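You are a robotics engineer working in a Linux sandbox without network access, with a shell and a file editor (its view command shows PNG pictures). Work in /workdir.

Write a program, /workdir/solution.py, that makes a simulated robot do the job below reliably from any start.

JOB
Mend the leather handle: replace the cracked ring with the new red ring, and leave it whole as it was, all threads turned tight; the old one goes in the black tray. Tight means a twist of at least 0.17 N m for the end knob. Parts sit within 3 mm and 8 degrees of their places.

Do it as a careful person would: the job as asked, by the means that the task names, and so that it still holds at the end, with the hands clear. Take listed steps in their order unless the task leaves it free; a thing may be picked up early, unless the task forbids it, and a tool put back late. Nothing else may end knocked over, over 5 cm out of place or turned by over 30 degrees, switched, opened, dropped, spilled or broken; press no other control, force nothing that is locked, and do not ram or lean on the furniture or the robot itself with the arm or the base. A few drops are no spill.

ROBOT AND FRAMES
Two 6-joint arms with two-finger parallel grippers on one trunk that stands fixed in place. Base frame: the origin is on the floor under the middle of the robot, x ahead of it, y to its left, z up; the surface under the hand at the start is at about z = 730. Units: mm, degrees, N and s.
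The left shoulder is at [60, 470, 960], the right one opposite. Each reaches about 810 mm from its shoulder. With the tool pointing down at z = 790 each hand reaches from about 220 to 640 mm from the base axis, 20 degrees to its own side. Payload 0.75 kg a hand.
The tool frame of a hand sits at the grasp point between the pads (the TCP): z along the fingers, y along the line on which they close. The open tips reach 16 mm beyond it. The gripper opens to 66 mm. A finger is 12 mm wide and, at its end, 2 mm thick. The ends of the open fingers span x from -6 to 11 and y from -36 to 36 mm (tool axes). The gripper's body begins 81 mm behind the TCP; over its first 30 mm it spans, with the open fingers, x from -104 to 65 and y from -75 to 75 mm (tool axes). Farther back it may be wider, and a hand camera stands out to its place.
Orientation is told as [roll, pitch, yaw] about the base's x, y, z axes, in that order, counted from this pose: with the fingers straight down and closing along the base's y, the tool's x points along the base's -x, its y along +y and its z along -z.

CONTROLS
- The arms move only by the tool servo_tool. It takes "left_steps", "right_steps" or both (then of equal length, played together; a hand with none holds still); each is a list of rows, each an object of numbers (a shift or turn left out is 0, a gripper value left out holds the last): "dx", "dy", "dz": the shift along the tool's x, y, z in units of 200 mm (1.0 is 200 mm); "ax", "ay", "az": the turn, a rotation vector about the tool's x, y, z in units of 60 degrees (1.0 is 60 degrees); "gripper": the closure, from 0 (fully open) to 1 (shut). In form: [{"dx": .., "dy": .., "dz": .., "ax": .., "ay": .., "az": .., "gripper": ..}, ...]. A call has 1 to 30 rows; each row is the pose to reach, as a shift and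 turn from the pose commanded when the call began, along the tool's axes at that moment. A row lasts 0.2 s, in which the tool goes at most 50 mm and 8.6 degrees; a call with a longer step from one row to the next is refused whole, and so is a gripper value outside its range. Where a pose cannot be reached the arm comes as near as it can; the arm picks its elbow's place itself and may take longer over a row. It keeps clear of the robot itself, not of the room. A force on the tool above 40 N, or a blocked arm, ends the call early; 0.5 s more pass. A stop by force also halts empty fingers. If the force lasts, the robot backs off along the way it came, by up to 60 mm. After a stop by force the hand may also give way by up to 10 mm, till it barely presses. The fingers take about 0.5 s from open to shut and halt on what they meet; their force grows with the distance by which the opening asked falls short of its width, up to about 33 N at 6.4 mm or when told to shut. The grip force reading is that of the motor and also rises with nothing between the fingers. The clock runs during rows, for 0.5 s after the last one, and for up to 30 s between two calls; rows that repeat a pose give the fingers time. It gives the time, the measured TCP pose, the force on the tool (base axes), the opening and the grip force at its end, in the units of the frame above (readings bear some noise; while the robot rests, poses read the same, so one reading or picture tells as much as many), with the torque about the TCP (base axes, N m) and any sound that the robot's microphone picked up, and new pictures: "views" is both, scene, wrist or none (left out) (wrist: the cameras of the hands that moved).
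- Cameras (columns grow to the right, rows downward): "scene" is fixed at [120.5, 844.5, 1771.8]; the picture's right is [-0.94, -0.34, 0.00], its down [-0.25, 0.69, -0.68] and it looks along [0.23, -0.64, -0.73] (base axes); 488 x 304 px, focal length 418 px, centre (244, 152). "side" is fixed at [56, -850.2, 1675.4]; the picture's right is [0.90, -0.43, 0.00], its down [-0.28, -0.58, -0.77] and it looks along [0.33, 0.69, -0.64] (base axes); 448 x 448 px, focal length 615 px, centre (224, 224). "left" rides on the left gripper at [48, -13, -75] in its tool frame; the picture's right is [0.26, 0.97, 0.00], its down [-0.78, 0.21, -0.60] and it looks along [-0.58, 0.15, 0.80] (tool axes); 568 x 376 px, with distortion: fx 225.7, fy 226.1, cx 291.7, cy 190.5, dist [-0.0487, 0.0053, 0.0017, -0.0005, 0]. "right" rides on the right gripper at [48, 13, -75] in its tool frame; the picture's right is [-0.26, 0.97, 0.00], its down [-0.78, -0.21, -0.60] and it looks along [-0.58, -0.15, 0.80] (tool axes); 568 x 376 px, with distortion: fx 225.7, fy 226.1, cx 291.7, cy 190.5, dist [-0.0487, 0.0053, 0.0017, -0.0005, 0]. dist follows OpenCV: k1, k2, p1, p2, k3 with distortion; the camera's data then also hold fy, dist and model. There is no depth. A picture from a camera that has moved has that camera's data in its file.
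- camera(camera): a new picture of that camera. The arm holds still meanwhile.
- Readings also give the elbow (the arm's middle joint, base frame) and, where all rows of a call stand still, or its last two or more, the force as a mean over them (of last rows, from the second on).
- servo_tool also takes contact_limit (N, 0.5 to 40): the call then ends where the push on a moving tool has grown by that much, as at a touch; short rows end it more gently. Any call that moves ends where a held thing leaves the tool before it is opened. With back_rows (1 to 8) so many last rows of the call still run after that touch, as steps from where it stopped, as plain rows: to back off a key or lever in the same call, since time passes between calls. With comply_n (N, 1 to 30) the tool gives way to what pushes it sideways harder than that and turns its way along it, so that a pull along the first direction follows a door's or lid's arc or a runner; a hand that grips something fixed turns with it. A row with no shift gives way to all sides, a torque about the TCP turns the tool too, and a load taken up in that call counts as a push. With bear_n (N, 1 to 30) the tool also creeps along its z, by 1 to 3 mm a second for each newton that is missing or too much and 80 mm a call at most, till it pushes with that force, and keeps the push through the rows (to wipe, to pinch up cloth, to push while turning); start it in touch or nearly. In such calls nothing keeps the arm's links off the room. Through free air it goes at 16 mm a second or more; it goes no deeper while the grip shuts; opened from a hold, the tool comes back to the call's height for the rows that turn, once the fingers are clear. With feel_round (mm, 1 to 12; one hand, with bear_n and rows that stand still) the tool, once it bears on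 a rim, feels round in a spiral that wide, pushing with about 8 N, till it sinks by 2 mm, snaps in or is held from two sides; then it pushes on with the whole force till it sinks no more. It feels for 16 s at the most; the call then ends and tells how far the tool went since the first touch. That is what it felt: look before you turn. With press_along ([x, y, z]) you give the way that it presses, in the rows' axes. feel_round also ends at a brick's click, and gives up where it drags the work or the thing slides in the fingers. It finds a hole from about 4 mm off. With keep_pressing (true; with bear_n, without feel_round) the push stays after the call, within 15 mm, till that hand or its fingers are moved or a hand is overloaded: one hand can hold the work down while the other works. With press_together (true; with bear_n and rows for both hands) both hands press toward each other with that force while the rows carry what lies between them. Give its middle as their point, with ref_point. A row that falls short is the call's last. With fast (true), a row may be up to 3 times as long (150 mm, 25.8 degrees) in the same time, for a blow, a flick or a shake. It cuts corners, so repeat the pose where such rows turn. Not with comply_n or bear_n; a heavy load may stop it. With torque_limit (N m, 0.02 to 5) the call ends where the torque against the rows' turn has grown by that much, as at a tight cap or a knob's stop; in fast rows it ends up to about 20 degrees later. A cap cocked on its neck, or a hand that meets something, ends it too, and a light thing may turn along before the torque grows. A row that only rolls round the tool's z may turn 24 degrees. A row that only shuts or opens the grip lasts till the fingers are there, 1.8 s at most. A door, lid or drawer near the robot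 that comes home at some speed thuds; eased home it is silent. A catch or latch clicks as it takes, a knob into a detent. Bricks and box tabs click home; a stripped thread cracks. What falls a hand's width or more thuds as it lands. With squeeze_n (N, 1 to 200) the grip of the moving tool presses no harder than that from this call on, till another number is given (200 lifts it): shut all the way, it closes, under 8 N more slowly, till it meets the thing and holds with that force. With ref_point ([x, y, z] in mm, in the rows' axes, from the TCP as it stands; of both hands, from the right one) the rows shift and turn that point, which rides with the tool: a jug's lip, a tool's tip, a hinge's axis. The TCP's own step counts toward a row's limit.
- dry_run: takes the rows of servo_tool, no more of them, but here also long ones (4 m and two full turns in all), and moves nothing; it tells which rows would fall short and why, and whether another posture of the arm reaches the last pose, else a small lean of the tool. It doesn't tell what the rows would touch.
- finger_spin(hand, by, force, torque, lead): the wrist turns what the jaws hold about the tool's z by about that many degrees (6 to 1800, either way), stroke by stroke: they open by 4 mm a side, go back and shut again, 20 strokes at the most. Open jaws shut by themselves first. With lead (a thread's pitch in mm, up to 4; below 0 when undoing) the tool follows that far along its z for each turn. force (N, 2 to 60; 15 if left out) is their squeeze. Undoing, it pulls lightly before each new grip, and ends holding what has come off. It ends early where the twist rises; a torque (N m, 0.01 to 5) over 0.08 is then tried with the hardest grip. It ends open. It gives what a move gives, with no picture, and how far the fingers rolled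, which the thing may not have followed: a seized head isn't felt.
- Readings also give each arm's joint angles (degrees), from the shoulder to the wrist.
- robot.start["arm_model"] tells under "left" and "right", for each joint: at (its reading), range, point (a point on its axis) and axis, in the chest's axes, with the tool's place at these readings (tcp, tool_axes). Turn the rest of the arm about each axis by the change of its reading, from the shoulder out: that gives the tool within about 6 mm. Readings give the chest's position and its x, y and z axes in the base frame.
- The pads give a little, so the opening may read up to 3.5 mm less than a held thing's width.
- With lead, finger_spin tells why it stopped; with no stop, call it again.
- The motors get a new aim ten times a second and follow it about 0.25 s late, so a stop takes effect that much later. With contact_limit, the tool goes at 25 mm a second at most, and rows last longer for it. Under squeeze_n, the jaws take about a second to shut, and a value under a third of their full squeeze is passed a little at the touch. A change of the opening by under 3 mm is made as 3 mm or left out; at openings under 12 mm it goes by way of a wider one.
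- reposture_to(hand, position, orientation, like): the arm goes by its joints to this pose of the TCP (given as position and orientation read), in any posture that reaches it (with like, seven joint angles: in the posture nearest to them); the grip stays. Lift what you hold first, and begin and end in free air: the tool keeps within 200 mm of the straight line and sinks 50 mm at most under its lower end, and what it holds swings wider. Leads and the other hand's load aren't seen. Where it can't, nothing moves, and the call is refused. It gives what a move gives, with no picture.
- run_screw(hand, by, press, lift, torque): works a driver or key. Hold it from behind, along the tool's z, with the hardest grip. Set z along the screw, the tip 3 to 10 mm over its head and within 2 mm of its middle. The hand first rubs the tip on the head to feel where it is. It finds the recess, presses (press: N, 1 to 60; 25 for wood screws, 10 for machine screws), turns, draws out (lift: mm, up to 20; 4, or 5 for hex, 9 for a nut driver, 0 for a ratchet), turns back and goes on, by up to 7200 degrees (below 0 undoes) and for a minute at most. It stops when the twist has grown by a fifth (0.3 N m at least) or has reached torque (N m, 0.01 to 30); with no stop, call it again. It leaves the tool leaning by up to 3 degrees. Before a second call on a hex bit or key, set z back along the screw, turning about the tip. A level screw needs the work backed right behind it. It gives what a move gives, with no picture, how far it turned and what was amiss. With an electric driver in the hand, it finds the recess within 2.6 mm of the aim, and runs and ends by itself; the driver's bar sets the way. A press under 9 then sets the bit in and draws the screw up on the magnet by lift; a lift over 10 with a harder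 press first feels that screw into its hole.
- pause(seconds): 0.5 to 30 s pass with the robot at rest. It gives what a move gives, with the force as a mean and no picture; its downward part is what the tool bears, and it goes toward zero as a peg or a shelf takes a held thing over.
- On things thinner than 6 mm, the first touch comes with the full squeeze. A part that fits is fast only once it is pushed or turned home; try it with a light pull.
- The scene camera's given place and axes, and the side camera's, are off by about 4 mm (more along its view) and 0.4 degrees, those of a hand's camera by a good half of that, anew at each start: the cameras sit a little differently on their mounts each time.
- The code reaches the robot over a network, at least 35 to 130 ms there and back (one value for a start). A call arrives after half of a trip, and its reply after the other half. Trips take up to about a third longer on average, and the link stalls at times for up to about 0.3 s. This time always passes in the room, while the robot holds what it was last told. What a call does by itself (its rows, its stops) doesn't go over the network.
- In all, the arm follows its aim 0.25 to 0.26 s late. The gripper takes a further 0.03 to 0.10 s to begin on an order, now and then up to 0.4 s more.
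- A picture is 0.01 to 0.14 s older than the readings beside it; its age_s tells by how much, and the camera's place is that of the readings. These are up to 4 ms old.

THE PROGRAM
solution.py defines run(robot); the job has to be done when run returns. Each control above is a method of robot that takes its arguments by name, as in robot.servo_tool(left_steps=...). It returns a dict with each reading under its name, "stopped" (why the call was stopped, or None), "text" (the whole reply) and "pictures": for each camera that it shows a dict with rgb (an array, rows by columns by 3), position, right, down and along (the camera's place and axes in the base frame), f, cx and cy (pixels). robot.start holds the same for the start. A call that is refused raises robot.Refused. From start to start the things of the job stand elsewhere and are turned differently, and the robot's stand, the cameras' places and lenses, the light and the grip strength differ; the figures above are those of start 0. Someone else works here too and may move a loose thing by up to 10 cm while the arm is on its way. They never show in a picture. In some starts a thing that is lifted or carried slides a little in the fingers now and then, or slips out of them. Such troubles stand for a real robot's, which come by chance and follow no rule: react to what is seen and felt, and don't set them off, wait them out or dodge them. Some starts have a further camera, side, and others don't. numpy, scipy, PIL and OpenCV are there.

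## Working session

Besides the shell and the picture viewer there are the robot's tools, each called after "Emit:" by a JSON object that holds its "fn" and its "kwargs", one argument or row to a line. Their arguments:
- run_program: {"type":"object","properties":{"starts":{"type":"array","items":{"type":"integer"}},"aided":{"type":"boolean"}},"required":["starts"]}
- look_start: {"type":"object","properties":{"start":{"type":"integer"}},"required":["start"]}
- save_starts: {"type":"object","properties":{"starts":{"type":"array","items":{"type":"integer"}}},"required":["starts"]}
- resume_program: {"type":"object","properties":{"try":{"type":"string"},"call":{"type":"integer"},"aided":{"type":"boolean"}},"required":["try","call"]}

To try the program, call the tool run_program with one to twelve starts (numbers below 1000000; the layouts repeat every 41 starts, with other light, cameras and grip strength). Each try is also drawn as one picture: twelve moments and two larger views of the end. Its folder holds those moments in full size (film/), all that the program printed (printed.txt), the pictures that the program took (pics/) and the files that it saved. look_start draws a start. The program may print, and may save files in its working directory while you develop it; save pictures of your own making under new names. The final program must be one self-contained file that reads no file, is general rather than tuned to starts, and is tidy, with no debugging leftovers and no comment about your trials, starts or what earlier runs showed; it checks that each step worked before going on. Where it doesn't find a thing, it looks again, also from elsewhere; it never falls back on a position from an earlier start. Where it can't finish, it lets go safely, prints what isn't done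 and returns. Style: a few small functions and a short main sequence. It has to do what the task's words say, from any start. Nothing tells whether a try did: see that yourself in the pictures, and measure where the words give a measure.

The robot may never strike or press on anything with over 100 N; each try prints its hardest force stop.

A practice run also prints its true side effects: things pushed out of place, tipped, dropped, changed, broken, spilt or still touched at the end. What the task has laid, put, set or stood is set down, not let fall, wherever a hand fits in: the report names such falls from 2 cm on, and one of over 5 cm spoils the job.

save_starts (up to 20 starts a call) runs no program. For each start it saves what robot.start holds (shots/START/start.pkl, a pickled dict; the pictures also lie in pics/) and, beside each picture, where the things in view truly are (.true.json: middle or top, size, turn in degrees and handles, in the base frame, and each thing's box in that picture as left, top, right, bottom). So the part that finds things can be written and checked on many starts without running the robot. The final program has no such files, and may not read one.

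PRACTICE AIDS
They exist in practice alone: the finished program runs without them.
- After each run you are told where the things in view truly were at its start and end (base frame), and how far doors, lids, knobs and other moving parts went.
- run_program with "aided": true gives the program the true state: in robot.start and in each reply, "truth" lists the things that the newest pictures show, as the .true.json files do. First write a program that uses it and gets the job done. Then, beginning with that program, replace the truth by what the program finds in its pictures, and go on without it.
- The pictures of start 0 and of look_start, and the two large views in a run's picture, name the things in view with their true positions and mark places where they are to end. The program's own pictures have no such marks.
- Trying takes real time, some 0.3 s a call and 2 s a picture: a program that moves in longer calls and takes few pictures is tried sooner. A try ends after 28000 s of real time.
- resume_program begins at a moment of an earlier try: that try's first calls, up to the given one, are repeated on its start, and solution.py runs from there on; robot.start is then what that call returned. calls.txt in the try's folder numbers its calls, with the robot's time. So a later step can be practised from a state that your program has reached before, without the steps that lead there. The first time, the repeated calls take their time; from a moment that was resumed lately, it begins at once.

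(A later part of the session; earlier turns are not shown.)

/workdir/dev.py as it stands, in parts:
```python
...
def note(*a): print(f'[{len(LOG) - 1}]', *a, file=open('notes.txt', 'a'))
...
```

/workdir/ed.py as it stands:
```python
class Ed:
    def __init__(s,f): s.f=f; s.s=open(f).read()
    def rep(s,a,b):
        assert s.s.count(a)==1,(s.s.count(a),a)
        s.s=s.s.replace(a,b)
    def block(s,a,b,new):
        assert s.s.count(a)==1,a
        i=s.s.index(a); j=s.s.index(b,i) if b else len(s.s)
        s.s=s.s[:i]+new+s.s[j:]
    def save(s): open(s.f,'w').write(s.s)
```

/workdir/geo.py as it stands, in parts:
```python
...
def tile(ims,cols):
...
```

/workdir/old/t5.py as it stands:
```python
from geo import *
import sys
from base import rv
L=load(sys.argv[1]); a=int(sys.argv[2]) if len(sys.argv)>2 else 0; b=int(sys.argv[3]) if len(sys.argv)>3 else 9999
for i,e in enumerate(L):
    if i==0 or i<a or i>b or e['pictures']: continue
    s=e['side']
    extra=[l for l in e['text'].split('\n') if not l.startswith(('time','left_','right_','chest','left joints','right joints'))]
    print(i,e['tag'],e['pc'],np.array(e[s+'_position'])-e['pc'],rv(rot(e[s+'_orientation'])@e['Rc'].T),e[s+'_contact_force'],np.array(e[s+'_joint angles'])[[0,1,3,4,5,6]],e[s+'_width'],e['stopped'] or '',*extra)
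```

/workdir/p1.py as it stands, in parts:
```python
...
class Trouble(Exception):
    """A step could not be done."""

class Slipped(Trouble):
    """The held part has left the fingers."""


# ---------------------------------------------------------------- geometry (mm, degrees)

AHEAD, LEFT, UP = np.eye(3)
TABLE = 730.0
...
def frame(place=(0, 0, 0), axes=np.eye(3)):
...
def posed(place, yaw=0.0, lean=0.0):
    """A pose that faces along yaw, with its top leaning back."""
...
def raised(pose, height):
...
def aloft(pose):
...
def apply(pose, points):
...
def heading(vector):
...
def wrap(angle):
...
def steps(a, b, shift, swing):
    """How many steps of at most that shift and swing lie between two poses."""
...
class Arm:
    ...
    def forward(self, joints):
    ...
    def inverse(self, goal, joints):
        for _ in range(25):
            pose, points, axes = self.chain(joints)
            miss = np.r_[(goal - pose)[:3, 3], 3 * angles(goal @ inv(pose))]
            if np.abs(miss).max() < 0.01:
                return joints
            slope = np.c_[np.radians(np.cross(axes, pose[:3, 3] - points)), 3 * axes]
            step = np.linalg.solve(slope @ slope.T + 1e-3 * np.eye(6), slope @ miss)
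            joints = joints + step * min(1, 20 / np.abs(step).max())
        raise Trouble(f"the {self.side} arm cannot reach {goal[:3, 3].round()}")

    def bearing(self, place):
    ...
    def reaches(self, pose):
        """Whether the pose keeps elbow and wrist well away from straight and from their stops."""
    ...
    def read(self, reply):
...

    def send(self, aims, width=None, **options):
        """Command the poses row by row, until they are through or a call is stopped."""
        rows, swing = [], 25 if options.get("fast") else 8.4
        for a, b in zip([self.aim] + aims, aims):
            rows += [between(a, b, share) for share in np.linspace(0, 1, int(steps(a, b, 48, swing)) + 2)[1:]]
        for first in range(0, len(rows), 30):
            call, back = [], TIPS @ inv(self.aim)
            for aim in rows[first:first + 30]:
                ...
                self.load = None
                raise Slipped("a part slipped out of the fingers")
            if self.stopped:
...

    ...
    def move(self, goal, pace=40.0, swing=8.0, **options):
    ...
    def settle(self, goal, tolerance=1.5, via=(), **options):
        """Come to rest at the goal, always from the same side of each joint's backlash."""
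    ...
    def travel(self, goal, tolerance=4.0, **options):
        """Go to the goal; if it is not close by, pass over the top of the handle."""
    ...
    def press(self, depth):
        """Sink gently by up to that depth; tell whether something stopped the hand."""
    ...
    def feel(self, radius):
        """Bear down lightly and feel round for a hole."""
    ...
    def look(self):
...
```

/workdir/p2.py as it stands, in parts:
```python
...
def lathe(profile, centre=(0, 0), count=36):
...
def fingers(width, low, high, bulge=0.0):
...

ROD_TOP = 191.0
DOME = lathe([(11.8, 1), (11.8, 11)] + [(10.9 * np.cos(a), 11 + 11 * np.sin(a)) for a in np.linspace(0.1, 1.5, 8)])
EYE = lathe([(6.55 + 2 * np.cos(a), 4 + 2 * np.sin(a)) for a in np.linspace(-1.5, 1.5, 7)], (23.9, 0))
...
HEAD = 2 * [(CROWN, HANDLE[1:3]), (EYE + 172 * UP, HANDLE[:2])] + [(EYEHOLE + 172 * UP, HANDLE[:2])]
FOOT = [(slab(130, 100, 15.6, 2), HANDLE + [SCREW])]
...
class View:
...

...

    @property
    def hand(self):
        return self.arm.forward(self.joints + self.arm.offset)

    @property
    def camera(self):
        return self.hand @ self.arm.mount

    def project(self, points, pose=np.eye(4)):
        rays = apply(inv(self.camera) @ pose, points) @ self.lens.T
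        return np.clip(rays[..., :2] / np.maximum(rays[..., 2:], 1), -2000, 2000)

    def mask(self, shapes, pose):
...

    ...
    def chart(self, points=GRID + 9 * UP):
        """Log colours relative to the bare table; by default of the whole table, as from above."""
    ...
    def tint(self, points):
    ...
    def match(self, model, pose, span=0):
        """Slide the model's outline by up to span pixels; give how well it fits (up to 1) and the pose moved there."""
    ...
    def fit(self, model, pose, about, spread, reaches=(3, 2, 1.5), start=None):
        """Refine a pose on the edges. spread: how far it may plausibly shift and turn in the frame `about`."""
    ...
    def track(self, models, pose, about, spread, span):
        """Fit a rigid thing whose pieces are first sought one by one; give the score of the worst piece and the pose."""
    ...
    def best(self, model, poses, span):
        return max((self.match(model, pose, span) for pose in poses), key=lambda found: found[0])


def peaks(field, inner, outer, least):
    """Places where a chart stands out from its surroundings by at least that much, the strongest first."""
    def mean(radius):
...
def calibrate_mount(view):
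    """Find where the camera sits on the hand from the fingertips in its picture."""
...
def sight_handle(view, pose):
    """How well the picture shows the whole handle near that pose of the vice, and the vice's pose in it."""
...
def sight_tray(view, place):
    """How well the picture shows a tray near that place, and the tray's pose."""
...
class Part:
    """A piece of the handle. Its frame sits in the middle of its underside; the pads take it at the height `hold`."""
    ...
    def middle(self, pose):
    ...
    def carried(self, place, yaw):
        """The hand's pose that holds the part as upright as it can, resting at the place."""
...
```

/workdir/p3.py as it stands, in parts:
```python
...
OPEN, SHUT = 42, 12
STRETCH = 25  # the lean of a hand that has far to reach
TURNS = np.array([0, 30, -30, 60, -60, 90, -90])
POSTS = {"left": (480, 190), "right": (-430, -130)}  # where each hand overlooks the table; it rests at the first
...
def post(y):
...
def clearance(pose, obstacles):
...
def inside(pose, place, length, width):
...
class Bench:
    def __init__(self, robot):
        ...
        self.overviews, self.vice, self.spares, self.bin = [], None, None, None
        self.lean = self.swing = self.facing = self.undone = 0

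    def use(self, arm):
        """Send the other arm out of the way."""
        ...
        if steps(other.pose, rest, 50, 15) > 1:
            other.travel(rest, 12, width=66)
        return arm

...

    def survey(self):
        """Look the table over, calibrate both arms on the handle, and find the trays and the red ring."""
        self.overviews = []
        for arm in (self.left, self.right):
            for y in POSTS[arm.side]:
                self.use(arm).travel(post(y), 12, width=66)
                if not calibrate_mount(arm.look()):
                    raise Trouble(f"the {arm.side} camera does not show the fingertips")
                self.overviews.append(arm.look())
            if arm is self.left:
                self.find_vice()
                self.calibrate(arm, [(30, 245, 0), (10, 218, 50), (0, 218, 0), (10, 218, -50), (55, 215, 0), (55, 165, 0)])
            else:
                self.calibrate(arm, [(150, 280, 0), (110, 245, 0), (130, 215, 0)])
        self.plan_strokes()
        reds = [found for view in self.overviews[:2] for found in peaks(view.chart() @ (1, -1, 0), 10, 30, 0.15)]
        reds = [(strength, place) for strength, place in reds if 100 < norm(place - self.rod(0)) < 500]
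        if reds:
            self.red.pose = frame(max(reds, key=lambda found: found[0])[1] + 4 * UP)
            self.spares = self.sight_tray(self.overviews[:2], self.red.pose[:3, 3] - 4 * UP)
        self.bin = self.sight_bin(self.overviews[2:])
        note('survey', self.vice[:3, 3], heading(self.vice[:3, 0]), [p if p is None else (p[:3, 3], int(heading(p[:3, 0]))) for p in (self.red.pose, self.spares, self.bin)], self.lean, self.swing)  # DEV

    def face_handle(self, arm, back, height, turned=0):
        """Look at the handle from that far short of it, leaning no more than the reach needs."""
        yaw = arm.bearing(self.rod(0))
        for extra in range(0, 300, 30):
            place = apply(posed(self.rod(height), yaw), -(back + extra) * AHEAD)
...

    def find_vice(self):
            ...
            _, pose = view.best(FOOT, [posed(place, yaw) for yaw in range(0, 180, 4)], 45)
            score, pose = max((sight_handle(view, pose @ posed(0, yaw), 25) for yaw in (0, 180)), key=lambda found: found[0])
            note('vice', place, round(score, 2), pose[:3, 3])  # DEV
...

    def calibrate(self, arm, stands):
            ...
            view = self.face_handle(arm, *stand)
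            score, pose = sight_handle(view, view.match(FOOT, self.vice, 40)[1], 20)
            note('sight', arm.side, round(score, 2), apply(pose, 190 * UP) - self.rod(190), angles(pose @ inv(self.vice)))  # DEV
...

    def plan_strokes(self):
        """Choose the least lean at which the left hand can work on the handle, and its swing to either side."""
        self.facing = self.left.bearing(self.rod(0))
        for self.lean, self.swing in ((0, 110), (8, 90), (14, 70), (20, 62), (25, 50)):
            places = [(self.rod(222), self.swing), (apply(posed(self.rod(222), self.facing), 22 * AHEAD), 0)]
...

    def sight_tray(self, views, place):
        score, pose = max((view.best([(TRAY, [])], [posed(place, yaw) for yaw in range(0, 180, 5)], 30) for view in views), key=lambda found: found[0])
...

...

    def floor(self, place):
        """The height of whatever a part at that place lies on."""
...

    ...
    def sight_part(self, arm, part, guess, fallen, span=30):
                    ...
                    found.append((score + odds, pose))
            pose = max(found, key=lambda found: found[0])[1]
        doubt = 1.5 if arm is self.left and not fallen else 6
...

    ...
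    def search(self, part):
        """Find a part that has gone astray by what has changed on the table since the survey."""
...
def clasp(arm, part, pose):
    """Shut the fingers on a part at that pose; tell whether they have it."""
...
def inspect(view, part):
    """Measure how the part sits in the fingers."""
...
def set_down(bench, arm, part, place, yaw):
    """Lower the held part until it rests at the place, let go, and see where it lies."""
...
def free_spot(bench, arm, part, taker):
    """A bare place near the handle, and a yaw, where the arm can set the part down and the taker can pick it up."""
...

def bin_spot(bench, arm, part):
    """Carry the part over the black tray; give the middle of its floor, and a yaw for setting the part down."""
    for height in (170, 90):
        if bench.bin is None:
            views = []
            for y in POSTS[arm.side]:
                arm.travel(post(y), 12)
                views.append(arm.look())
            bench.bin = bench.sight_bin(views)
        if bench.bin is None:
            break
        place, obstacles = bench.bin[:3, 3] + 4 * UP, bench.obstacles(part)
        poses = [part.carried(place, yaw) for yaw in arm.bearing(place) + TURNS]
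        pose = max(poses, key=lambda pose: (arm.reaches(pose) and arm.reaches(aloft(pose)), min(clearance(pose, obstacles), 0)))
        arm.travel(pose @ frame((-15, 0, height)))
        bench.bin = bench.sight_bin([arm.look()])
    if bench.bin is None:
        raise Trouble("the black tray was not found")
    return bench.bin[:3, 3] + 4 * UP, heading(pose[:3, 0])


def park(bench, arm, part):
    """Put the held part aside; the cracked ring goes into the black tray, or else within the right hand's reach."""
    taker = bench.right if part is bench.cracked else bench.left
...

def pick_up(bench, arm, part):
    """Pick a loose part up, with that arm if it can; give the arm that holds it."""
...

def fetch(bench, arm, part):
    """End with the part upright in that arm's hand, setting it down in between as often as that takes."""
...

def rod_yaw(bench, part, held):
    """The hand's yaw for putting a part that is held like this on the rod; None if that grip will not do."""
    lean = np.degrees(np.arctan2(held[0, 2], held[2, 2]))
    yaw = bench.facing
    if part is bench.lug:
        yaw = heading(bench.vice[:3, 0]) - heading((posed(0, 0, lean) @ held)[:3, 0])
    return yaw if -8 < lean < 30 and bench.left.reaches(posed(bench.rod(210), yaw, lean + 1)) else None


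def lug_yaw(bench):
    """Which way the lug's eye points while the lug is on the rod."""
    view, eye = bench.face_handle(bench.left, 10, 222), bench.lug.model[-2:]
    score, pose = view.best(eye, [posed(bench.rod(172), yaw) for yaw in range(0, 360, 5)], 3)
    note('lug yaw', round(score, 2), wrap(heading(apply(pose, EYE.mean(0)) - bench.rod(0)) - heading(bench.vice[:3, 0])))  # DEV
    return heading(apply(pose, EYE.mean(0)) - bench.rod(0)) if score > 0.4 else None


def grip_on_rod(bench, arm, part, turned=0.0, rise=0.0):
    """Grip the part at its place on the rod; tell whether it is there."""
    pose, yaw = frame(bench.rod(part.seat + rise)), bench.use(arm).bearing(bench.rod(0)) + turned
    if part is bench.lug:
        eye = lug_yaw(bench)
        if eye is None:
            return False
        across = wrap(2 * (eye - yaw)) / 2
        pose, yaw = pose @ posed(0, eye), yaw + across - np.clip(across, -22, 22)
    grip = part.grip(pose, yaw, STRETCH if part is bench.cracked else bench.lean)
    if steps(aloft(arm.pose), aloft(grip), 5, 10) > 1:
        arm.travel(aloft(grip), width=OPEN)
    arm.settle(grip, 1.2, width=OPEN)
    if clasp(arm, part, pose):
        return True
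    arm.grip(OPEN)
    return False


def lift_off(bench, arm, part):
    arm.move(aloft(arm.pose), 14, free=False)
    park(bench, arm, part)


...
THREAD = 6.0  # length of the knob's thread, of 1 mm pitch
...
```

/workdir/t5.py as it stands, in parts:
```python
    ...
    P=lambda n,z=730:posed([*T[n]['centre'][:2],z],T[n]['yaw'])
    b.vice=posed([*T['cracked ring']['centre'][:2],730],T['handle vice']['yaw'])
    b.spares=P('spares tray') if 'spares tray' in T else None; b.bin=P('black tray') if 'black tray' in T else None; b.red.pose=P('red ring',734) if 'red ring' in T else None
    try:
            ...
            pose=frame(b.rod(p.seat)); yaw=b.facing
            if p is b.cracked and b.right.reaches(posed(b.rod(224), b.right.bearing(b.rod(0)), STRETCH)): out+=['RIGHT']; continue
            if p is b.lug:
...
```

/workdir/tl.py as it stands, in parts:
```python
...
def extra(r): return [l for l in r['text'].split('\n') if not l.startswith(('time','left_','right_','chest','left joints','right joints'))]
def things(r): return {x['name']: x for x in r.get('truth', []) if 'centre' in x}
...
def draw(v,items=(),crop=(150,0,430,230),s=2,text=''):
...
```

```bash
cd /workdir && cat > e.py <<'EOF'
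from ed import Ed
e=Ed('p2.py')
e.rep('ROD_TOP = 191.0\n','ROD_TOP, ROD_SHOULDER = 191.0, 175.0\n')
e.save()
e=Ed('p1.py')
e.rep('''    def send(self, aims''','''    @property
    def yaw(self):
        return heading(self.pose[:3, 0])

    @property
    def twist(self):
        """The torque about the vertical, reckoned from the wrist alone, which has the least friction."""
        return self.reply[self.side + "_ft_torque"] @ self.forward(self.joints)[:3, 2] / self.pose[2, 2]

    def send(self, aims''')
e.rep('''class Slipped(Trouble):
    """The held part has left the fingers."""


''','')
e.rep('raise Slipped(','raise Trouble(')
e.save()
e=Ed('p3.py')
e.rep('''STRETCH = 25  #''','''THREAD = 6.0  # length of the knob's thread, which has a pitch of 1 mm
SLACK = 60  # undone by this many degrees, the knob leaves the lug free
TIGHT = 0.19  # N m
STRETCH = 25  #''')
e.rep('''        self.lean = self.swing = self.facing = self.undone = 0
''','''        self.lean = self.swing = self.facing = 0  # how the left hand works on the handle
        self.eye = self.undone = self.tries = 0  # the lug's proper yaw, the knob's turn, failed tries of this step
        self.idle = []  # twists read while the knob ran freely
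''')
e.rep('other.travel(rest, 12, width=66)','other.travel(rest, 12)')
e.rep('''        for arm in (self.left, self.right):
            for y in POSTS[arm.side]:
                self.use(arm).travel(post(y), 12, width=66)
''','''        for arm in (self.left, self.right):
            arm.offset = np.zeros(6)
            arm.shift(-arm.origin[:3, 3])
            for y in POSTS[arm.side]:
                self.use(arm).travel(post(y + TURNS[self.tries]), 12, width=66)
''')
e.rep('''            self.spares = self.sight_tray(self.overviews[:2], self.red.pose[:3, 3] - 4 * UP)
''','''            score, tray = top(sight_tray(view, self.red.pose[:3, 3] - 4 * UP) for view in self.overviews[:2])
            self.spares = tray if score > 0.4 else None
''')
e.rep('frame(max(reds, key=lambda found: found[0])[1] + 4 * UP)','frame(top(reds)[1] + 4 * UP)')
e.rep('''        yaw = arm.bearing(self.rod(0))
        for extra''','''        yaw, turned = arm.bearing(self.rod(0)), turned + TURNS[self.tries] / 4
        for extra''')
e.rep('max((sight_handle(view, pose @ posed(0, yaw), 25) for yaw in (0, 180)), key=lambda found: found[0])','top(sight_handle(view, pose @ posed(0, yaw)) for yaw in (0, 180))')
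e.rep('self.vice, 40)[1], 20)','self.vice, 40)[1])')
e.rep('(20, 62), (25, 50)):','(20, 62), (25, 50), (30, 42), (34, 32)):')
e.rep('''        self.plan_strokes()
''','''        self.plan_strokes()
''')
e.block('    def sight_tray(self','    def floor(','''    def sight_lug(self):
        """Which way the eye of the lug on the rod points; None if the lug is not seen there."""
        view = self.face_handle(self.use(self.left), 10, 222)
        model, place = (HEAD, self.rod(0)) if self.knob.pose is None else (self.lug.model, self.rod(self.lug.seat))
        _, pose = view.best(model, [posed(place, yaw) for yaw in range(0, 360, 4)], 10)
        score, pose = view.track([model], pose, pose, np.array([3, 3, 1, 0.001, 0.001, 5]), 2)
        note('lug yaw', round(score, 2), round(wrap(heading(pose[:3, 0]) - heading(self.vice[:3, 0])), 1), pose[:3, 3] - place)  # DEV
        return heading(pose[:3, 0]) if score > 0.45 else None

    def sight_bin(self, views):
        """The black tray's pose, if these pictures show it."""
        for view in views:
            if view.arm.load:
                view.blind |= view.mask([view.arm.load.body * 1.3], view.hand @ view.arm.load.held)
            darks = [place for _, place in peaks(-view.chart().mean(2), 40, 100, 0.25) if place[0] > 240]
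            for place in ([] if self.bin is None else [self.bin[:3, 3]]) + darks[:4]:
                score, pose = sight_tray(view, place)
                note('bin', round(score, 2), pose[:3, 3], round(view.tint(apply(pose, lathe([(32, 4)]))).mean(), 2))  # DEV
                if score > 0.65 and view.tint(apply(pose, lathe([(32, 4)]))).mean() < -0.25 and norm(pose[:3, 3] - self.rod(0)) > 110:
                    return pose
        return None

''')
e.rep('self.bin = self.sight_bin(self.overviews[2:])','self.bin = self.sight_bin(self.overviews[:1:-1])')
e.rep('pose = max(found, key=lambda found: found[0])[1]','pose = top(found)[1]')
e.block('def bin_spot(','def pick_up(','''def bin_spot(bench, arm, part):
    """Carry the part over the black tray; give the middle of its floor and a yaw for setting the part down, or None."""
    for height in (170, 90):
        if bench.bin is None:
            bench.bin = bench.sight_bin(bench.overlook(arm, y) for y in POSTS[arm.side])
        if bench.bin is None:
            return None
        place, obstacles = bench.bin[:3, 3] + 4 * UP, bench.obstacles(part)
        poses = [part.carried(place, yaw) for yaw in arm.bearing(place) + TURNS]
        pose = max(poses, key=lambda pose: (arm.reaches(pose) and arm.reaches(aloft(pose)), min(clearance(pose, obstacles), 0)))
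        arm.travel(pose @ frame((-15, 0, height)))
        bench.bin = bench.sight_bin([arm.look()])
    return None if bench.bin is None else (bench.bin[:3, 3] + 4 * UP, heading(pose[:3, 0]))


def park(bench, arm, part):
    """Put the held part aside; the cracked ring goes into the black tray, or else within the right hand's reach."""
    taker = bench.right if part is bench.cracked else bench.left
    spot = arm is taker is bench.right and bin_spot(bench, arm, part)
    set_down(bench, arm, part, *(spot or free_spot(bench, arm, part, taker)))


''')
e.rep('''                self.use(arm).travel(post(y + TURNS[self.tries]), 12, width=66)
                if not calibrate_mount(arm.look()):
''','''                if not calibrate_mount(self.overlook(arm, y)):
''')
e.rep('''    def survey(self):''','''    def overlook(self, arm, y):
        self.use(arm).travel(post(y + TURNS[self.tries]), 12, width=None if arm.load else 66)
        return arm.look()

    def survey(self):''')
e.block('def rod_yaw(',None,'''def rod_yaw(bench, part, held):
    """The hand's yaw for putting a part that is held like this on the rod; None if that grip will not do."""
    lean = np.degrees(np.arctan2(held[0, 2], held[2, 2]))
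    yaw = bench.eye - heading((posed(0, 0, lean) @ held)[:3, 0]) if part is bench.lug else bench.facing
    return yaw if -8 < lean < 37 and bench.left.reaches(posed(bench.rod(210), yaw, lean + 1)) else None


def grip_on_rod(bench, arm, part, height, turned=0.0):
    """Grip the part at that height on the rod; tell whether it is there."""
    pose, yaw = frame(bench.rod(height)), bench.use(arm).bearing(bench.rod(0)) + turned
    if part is bench.lug:
        eye = bench.sight_lug()
        if eye is None:
            return False
        across = wrap(2 * (eye - yaw)) / 2
        pose, yaw = pose @ posed(0, eye), yaw + across - np.clip(across, -22, 22)
    grip = part.grip(pose, yaw, STRETCH if part is bench.cracked else bench.lean)
    if steps(aloft(arm.pose), aloft(grip), 5, 10) > 1:
        arm.travel(aloft(grip), width=OPEN)
    arm.settle(grip, 1.2, width=OPEN)
    if clasp(arm, part, pose):
        return True
    arm.grip(OPEN)
    return False


def seek_on_rod(bench, arm, part):
    """Grip the part if it is on the rod. One that has slipped may hang on the rod's shoulder."""
    heights = [part.seat] if part.held is None else [ROD_SHOULDER, part.seat]
    return any(grip_on_rod(bench, arm, part, height) for height in ([knob_height(bench)] if part is bench.knob else heights))


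def lift_off(bench, arm, part):
    arm.move(aloft(arm.pose), 14, free=False)
    park(bench, arm, part)


def sight_rod(bench, view, bare, span):
    """Where the rod's tip is; bare is the height from which the rod is uncovered."""
    rod = [(lathe([(3, bare), (3, ROD_TOP - 1), (2.2, ROD_TOP)]), [lathe([(3, bare)])])]
    score, start = view.match(rod, bench.vice, span)
    pose = view.fit(rod, bench.vice, frame(bench.rod(ROD_TOP)), np.array([1, 1, 0.05, 0.3, 0.3, 0.05]) * span / 7, (2, 1.5), start)
    note('rod', round(score, 2), round(view.match(FOOT, bench.vice, 2)[0], 2), apply(pose, ROD_TOP * UP) - bench.rod(ROD_TOP))  # DEV
    return apply(pose if score > 0.4 else bench.vice, ROD_TOP * UP)


def thread(bench, part):
    """Bring the held part's bore over the rod's tip and ease it on."""
    arm = bench.left
    for shift in (0, 1.2, -1.2):
        yaw = rod_yaw(bench, part, part.held)
        if yaw is not None:
            arm.travel(part.carried(apply(posed(bench.rod(ROD_TOP + 10), yaw), 20 * AHEAD), yaw), 2.5)
            view = arm.look()
            inspect(view, part)
            yaw = rod_yaw(bench, part, part.held)
        if yaw is None:
            raise Trouble(f"the {part.name} has shifted in the fingers")
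        tip = apply(posed(sight_rod(bench, view, part.seat, 7), yaw), shift * AHEAD)
        arm.settle(part.carried(tip + 4 * UP, yaw), 0.6)
        arm.press(14)
        note('thread', part.name, (arm.pose @ part.held)[:3, 3] - tip, arm.push)  # DEV
        if (arm.pose @ part.held)[2, 3] > tip[2] - 3:
            arm.feel(3)
            note('felt', part.name, (arm.pose @ part.held)[:3, 3] - tip, arm.push, extra(arm.reply))  # DEV
        if (arm.pose @ part.held)[2, 3] < tip[2] - 3:
            return
        arm.move(raised(arm.pose, 12), 6)
    raise Trouble(f"the {part.name} does not go onto the rod")


def seat(bench, part, height):
    """Slide the held part down the rod to that height, feeling round where it catches, and let go."""
    def gap():
        return (arm.pose @ part.held)[2, 3] - TABLE - height

    arm = bench.left
    arm.press(gap() + 7)
    if part is bench.lug:  # its seat is too near the rod's shoulder for the height to tell whether it hangs there
        arm.feel(2)
    for radius in (2, 3, 3):
        note('seat', part.name, round(gap(), 1), arm.push)  # DEV
        if gap() < 2.2:
            break
        arm.feel(radius)
        arm.press(gap() + 7)
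    if gap() > 6:
        raise Trouble(f"the {part.name} sticks above its place")
    arm.grip(OPEN)


def knob_height(bench, turned=0.0):
    return bench.knob.seat + np.clip((bench.undone + turned) / 360, 0, THREAD)


def take_knob(bench, turned):
    """Take a new grip on the screwed-on knob, with the hand turned that far."""
    arm, knob = bench.left, bench.knob
    if arm.width < OPEN - 4:
        arm.grip(OPEN)
    if norm(arm.pose[:2, 3] - bench.vice[:2, 3]) < 6:
        arm.move(knob.grip(frame(bench.rod(knob_height(bench) + 4)), arm.yaw, bench.lean)) if arm.pose[2, 3] < TABLE + knob.seat + 1 else None
        arm.move(knob.grip(frame(bench.rod(knob_height(bench) + 4)), bench.facing + turned, bench.lean), swing=22, width=OPEN)
    if not grip_on_rod(bench, arm, knob, knob_height(bench), turned):
        bench.search(knob)
        raise Trouble("the knob has left the rod")
    arm.load = None  # the thread bears it


def wind(bench, angle):
    """Turn the knob by as much of that angle as the hand's swing allows; a positive angle undoes it."""
    def room():
        return bench.swing - way * wrap(arm.yaw - bench.facing)

    arm, way = bench.left, np.sign(angle)
    if arm.width > OPEN - 4 or room() < 3:
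        take_knob(bench, -way * bench.swing)
    angle = way * min(abs(angle), room())
    yaw, place = arm.yaw + angle, bench.rod(knob_height(bench, angle) + 0.4 * (way - 1))
    arm.move(bench.knob.grip(frame(place), yaw, bench.lean), swing=16 if abs(angle) > 20 else 8, free=False)
    bench.undone += angle + wrap(arm.yaw - yaw)
    note('wind', int(angle), int(bench.undone), round(arm.twist, 2), arm.reply['left_ft_torque'][2], arm.reply['left_contact_force'], arm.stopped or '')  # DEV


def comes_off(bench):
    """Pull lightly at the gripped knob; tell whether it follows."""
    arm = bench.left
    for _ in range(2):
        before = arm.pose
        arm.move(raised(before, 6), 6, free=False)
        note('pull', round((arm.pose - before)[2, 3], 1), arm.push)  # DEV
        if (arm.pose - before)[2, 3] < 3:
            return False
    arm.load = bench.knob
    return True


def do_up(bench, until):
    """Turn the knob on until it is only that far undone, in small steps near its seat; tell whether it got tight."""
    load = firm = 0
    while bench.undone > until + 4 and firm < 2:
        angle = 4 if load > 0.07 else max(8, bench.undone - max(until, SLACK))
        wind(bench, -angle)
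        if angle > 20 or len(bench.idle) < 3:
            bench.idle.append(bench.left.twist)
        load = bench.left.twist - np.median(bench.idle)
        firm += load > TIGHT
    return firm == 2


def align(bench, lug, yaw):
    """Turn the lug under the slack knob until its eye points along that yaw."""
    arm = bench.left
    for _ in range(5):
        arm.grip(OPEN)
        eye = bench.sight_lug()
        if eye is not None and abs(wrap(yaw - eye)) < 2.5:
            return
        if eye is not None and grip_on_rod(bench, arm, lug, lug.seat):
            arm.load = None  # the rod bears it
            turned = np.clip(wrap(arm.yaw - bench.facing) + wrap(yaw - eye), -bench.swing, bench.swing)
            arm.move(lug.grip(arm.pose @ lug.held, bench.facing + turned, bench.lean), free=False)
    raise Trouble("the lug does not point the way it did")


# ---------------------------------------------------------------- the steps of the job

def unscrew(bench, knob):
    while knob.pose is None:
        if bench.undone > 360 * (THREAD + 4):
            raise Trouble("the knob does not come off")
        wind(bench, 360)
        if bench.undone > 360 * (THREAD - 1.5) and comes_off(bench):
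            lift_off(bench, bench.left, knob)


def take_off(bench, part):
    arm = bench.left
    if part.pose is not None:
        return
    if part is bench.cracked and bench.right.reaches(posed(bench.rod(226), bench.right.bearing(bench.rod(0)), STRETCH)):
        arm = bench.use(bench.right)
        arm.shift(bench.rod(ROD_TOP) - sight_rod(bench, bench.face_handle(arm, 0, 222), part.seat + part.height, 24))
    if seek_on_rod(bench, arm, part):
        lift_off(bench, arm, part)
    else:
        bench.search(part)


def discard(bench, part):
    arm = bench.right
    if part.pose is None or not inside(bench.bin, part.middle(part.pose), 100, 80):
        fetch(bench, arm, part)
        park(bench, arm, part)
    bench.use(arm).travel(arm.pose @ frame((-25, 0, 70)), 12, width=66)
    bench.bin = bench.sight_bin([arm.look()])
    if not inside(bench.bin, part.middle(part.pose), 100, 80):
        raise Trouble("the cracked ring is not in the black tray")


def put_on(bench, part):
    if part.pose is None and part.held is not None and seek_on_rod(bench, bench.left, part):
        bench.left.move(raised(bench.left.pose, 3), free=False)
    else:
        fetch(bench, bench.left, part)
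        bench.undone = 360 * THREAD
        thread(bench, part)
    seat(bench, part, knob_height(bench) if part is bench.knob else part.seat)


def screw_on(bench, knob):
    put_on(bench, knob)
    do_up(bench, 360 * (THREAD - 2))
    if comes_off(bench):
        raise Trouble("the knob has not caught its thread")


def tighten(bench, knob):
    """Do the knob up tight. It drags the lug along a little, so the lug is set ahead by as much as it has missed."""
    yaw = bench.eye
    if do_up(bench, SLACK):
        bench.undone = 0
    for _ in range(4):
        while bench.undone < SLACK - 8:
            wind(bench, SLACK - bench.undone)
        align(bench, bench.lug, yaw)
        if not do_up(bench, -360 * 3):
            raise Trouble(f"the {knob.name} does not get tight")
        bench.undone = 0
        bench.left.grip(OPEN)
        eye = bench.sight_lug()
        if eye is None:
            break
        if abs(wrap(bench.eye - eye)) < 4.5:
            return
        yaw += wrap(bench.eye - eye)
    raise Trouble("the lug does not point the way it did")


def let_go(bench):
    """Set down whatever is held, and open the hands."""
    for arm in (bench.left, bench.right):
        if arm.load:
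            arm.move(aloft(arm.pose), 14, free=False)
            inspect(arm.look(), arm.load)
            park(bench, arm, arm.load)
        if arm.width < OPEN - 4:
            arm.grip(OPEN)


def withdraw(bench):
    bench.use(bench.right)
    bench.use(bench.left)


def attempt(robot, bench, step, *parts):
    """Do a step, starting it afresh with empty hands after any trouble; tell whether it got done."""
    for bench.tries in range(len(TURNS)):
        try:
            let_go(bench)
            note('STEP', step.__name__, [p.name for p in parts], bench.left.reply['time'])  # DEV
            step(bench, *parts)
            return True
        except (Trouble, robot.Refused) as trouble:
            note('TROUBLE', trouble)  # DEV
            print(f"{wording(step, *parts)}: {trouble}")
    return False


def wording(step, *parts):
    return " the ".join([step.__name__.replace("_", " ")] + [part.name for part in parts])


def run(robot):
    bench = Bench(robot)
    plan = [(Bench.survey,), (unscrew, bench.knob)]
    plan += [(take_off, part) for part in [*bench.stack, bench.cracked]]
    plan += [(discard, bench.cracked)]
    plan += [(put_on, part) for part in [bench.red, *bench.stack[::-1]]]
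    plan += [(screw_on, bench.knob), (tighten, bench.knob)]
    while plan and attempt(robot, bench, *plan[0]):
        plan.pop(0)
    attempt(robot, bench, withdraw)
    print("Not done: " + "; ".join(wording(*step) for step in plan) if plan else "The handle is mended.")
''')
e.rep('''        arm.move(knob.grip(frame(bench.rod(knob_height(bench) + 4)), arm.yaw, bench.lean)) if arm.pose[2, 3] < TABLE + knob.seat + 1 else None
''','')
e.rep('''        self.plan_strokes()
''','''        self.plan_strokes()
        self.eye = heading(self.vice[:3, 0])
''')
e.save()
e=Ed('p2.py')
e.rep('''        return max((self.match(model, pose, span) for pose in poses), key=lambda found: found[0])
''','''        return top(self.match(model, pose, span) for pose in poses)


def top(scored):
    return max(scored, key=lambda found: found[0])
''')
e.save()
EOF
python3 e.py && cat > t6.py <<'EOF'
from tl import *
import tl; tl.note=lambda *a:None
ims=[]
for run in sorted(os.listdir('runs')):
    if run[:3] not in ('012','013','010','011'): continue
    L=load(run); out=[]
    for i,e in enumerate(L):
        w=e['where']
        if e['pictures'] and e.get('side')=='left' and 'sag' in e and (w.startswith('look<face_handle<lug_yaw') or w.startswith('look<face_handle<calibrate') and i<30):
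            v=view(L,i); T=things(e); on='calibrate' in w
            if on:
                x=next((x for x in L[i:] if x.get('side')=='right' and 'vice' in x),e); vice=x['vice']
                y=next((x for x in L[i:] if x.get('side')=='left' and 'calibrate' not in x['where']),e); v.arm.offset=y['offset']
                if v.hand[2,3]>960 or norm((v.hand-vice)[:2,3])>20: continue
            else: vice=e['vice']
            lug=Part("lug", 172, 0, 11.3, 8, 0.6, hold=5)
            model,place=(HEAD,vice[:3,3]) if on else (lug.model,vice[:3,3]+172*UP)
            _, pose = v.best(model, [posed(place, yaw) for yaw in range(0, 360, 4)], 10)
            s, pose = v.track([model], pose, pose, np.array([3, 3, 1, 0.001, 0.001, 5]), 2)
            t=T['strap lug']['yaw']-T['handle vice']['yaw'] if 'strap lug' in T and 'handle vice' in T else np.nan
            out.append(f"{'K' if on else 'L'}{s:.2f}/{wrap(heading(pose[:3,0])-heading(vice[:3,0])):.1f}/{t:.0f}")
            if not on or s<.6: ims.append(draw(v,[(model,pose)],(200,20,380,200),1.6,f'{run[4:]} {i} {s:.2f}'))
    print(run,*out)
save('v/a.png',tile(ims[:10],5))
EOF
rm -f v/a.png; python3 t6.py
```

```text
010_start13
010_start20
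011_start13
012_start0 K0.86/0.3/0 K0.86/-0.1/0 K0.84/-0.4/0 L0.69/-2.6/-3
012_start1 K0.82/-0.5/0 K0.79/-2.3/0 K0.67/-2.1/0 L0.73/-0.8/-1 L0.72/-0.9/0 L0.72/0.2/0 L0.71/5.0/5
012_start4 K0.84/0.0/0 K0.81/-0.3/0 K0.80/-0.7/0 L0.73/-1.8/0
012_start7 K0.83/-1.0/0 K0.72/-1.4/0 K0.73/-1.4/0 L0.73/-1.0/0
013_start43 K0.84/-1.1/0 K0.79/-2.2/0 K0.83/-2.1/0
013_start44 K0.85/-0.2/0 K0.79/0.0/0 K0.80/-0.8/0
013_start46 K0.82/0.5/0 K0.83/-0.4/0 K0.81/0.1/0
013_start47 K0.81/-0.5/0 K0.80/-0.6/0 K0.78/-0.9/0
013_start49 K0.86/-0.7/0 K0.79/-0.1/0 K0.80/-0.5/0
013_start51 K0.87/0.0/0 K0.82/-0.0/0 K0.80/0.8/0
013_start53 K0.86/0.6/0 K0.86/0.1/0 K0.78/-0.2/0
013_start57 K0.80/-0.7/0 K0.84/-0.8/0 K0.77/-1.4/0
013_start58 K0.79/-1.2/0 K0.81/-1.1/0 K0.76/-1.3/0
013_start60 K0.81/-0.5/0 K0.80/-0.4/0 K0.75/-0.7/0
```

View /workdir/v/a.png

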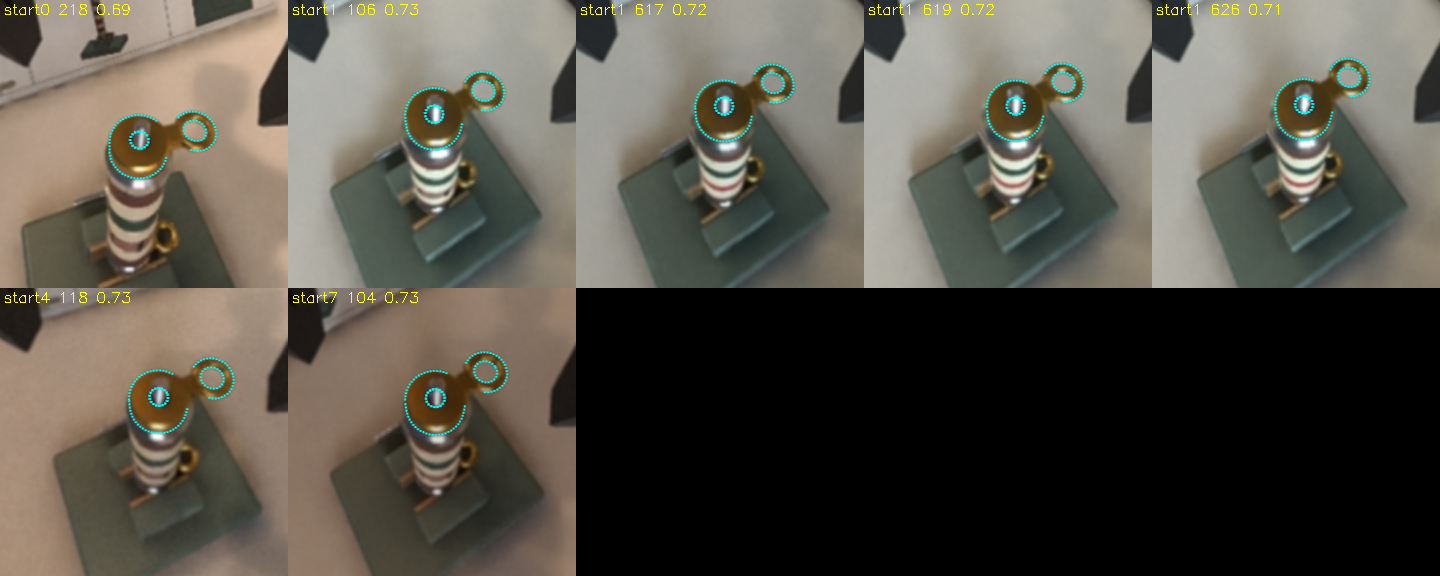

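```bash
cd /workdir && cat > e.py <<'EOF'
from ed import Ed
e=Ed('p3.py')
e.rep('''        self.plan_strokes()
        self.eye = heading(self.vice[:3, 0])
''','''        if self.eye is None:
            raise Trouble("the lug is not seen")
        self.plan_strokes()
''')
e.rep('''(55, 215, 0), (55, 165, 0)])
''','''(55, 215, 0), (55, 165, 0)])
                self.eye = self.sight_lug()
''')
e.save()
e=Ed('t5.py')
e.rep("T['handle vice']['yaw'])\n","T['handle vice']['yaw']); b.eye=T['handle vice']['yaw']\n    b.vice=frame(apply(posed(0,b.left.bearing(b.rod(0))),float(sys.argv[3])*AHEAD))@b.vice\n")
e.rep('b.rod(224)','b.rod(226)')
e.save()
EOF
python3 e.py; (python3 t5.py 0 20 20 > /tmp/a.txt &  python3 t5.py 20 40 20 > /tmp/b.txt; wait); cat /tmp/a.txt /tmp/b.txt | awk '{printf "%s:%s/%s ",$1,$4,$5} END{print ""}'; cat /tmp/a.txt /tmp/b.txt | grep -E "UNREACH|NOGRIP|NOYAW|tight|no room|reach|RIGHT" | sed -E 's/(kno|lug|fer|bro|upp|gre|low) \[[^]]*\] -?[0-9]+ //g' | cut -c1-200
```

```text
0:30/42 1:8/90 2:25/50 3:0/110 4:]/0 5:30/42 6:0/110 7:8/90 8:14/70 9:0/110 10:25/50 11:25/50 12:25/50 13:0/110 14:25/50 15:20/62 16:20/62 17:20/62 18:]/8 19:8/90 20:0/110 21:20/62 22:8/90 23:0/110 24:0/110 25:14/70 26:]/0 27:0/110 28:0/110 29:0/110 30:0/110 31:0/110 32:14/70 33:14/70 34:]/0 35:0/110 36:8/90 37:14/70 38:0/110 39:8/90 
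1 [385.2  47.1] 8 90        RIGHT 0.6
5 [443.7   2.5] 30 42        RIGHT 0.6
10 [395.5  -7.4] 25 50        RIGHT 0.6
21 [381.1  -8.6] 20 62        RIGHT 0.6
37 [415.   54.8] 14 70        RIGHT 0.6
```

```bash
cd /workdir && cat p1.py p2.py p3.py dev.py > solution.py && python3 - <<'EOF'
import ast,builtins,sys
src=open('/workdir/solution.py').read(); t=ast.parse(src)
defined=set(dir(builtins))
for n in ast.walk(t):
    if isinstance(n,(ast.FunctionDef,ast.ClassDef)): defined.add(n.name)
    if isinstance(n,ast.arg): defined.add(n.arg)
    if isinstance(n,ast.Name) and isinstance(n.ctx,ast.Store): defined.add(n.id)
    if isinstance(n,ast.alias): defined.add(n.asname or n.name)
    if isinstance(n,ast.ExceptHandler) and n.name: defined.add(n.name)
print({n.id for n in ast.walk(t) if isinstance(n,ast.Name)}-defined)
EOF
```

```text
set()
```

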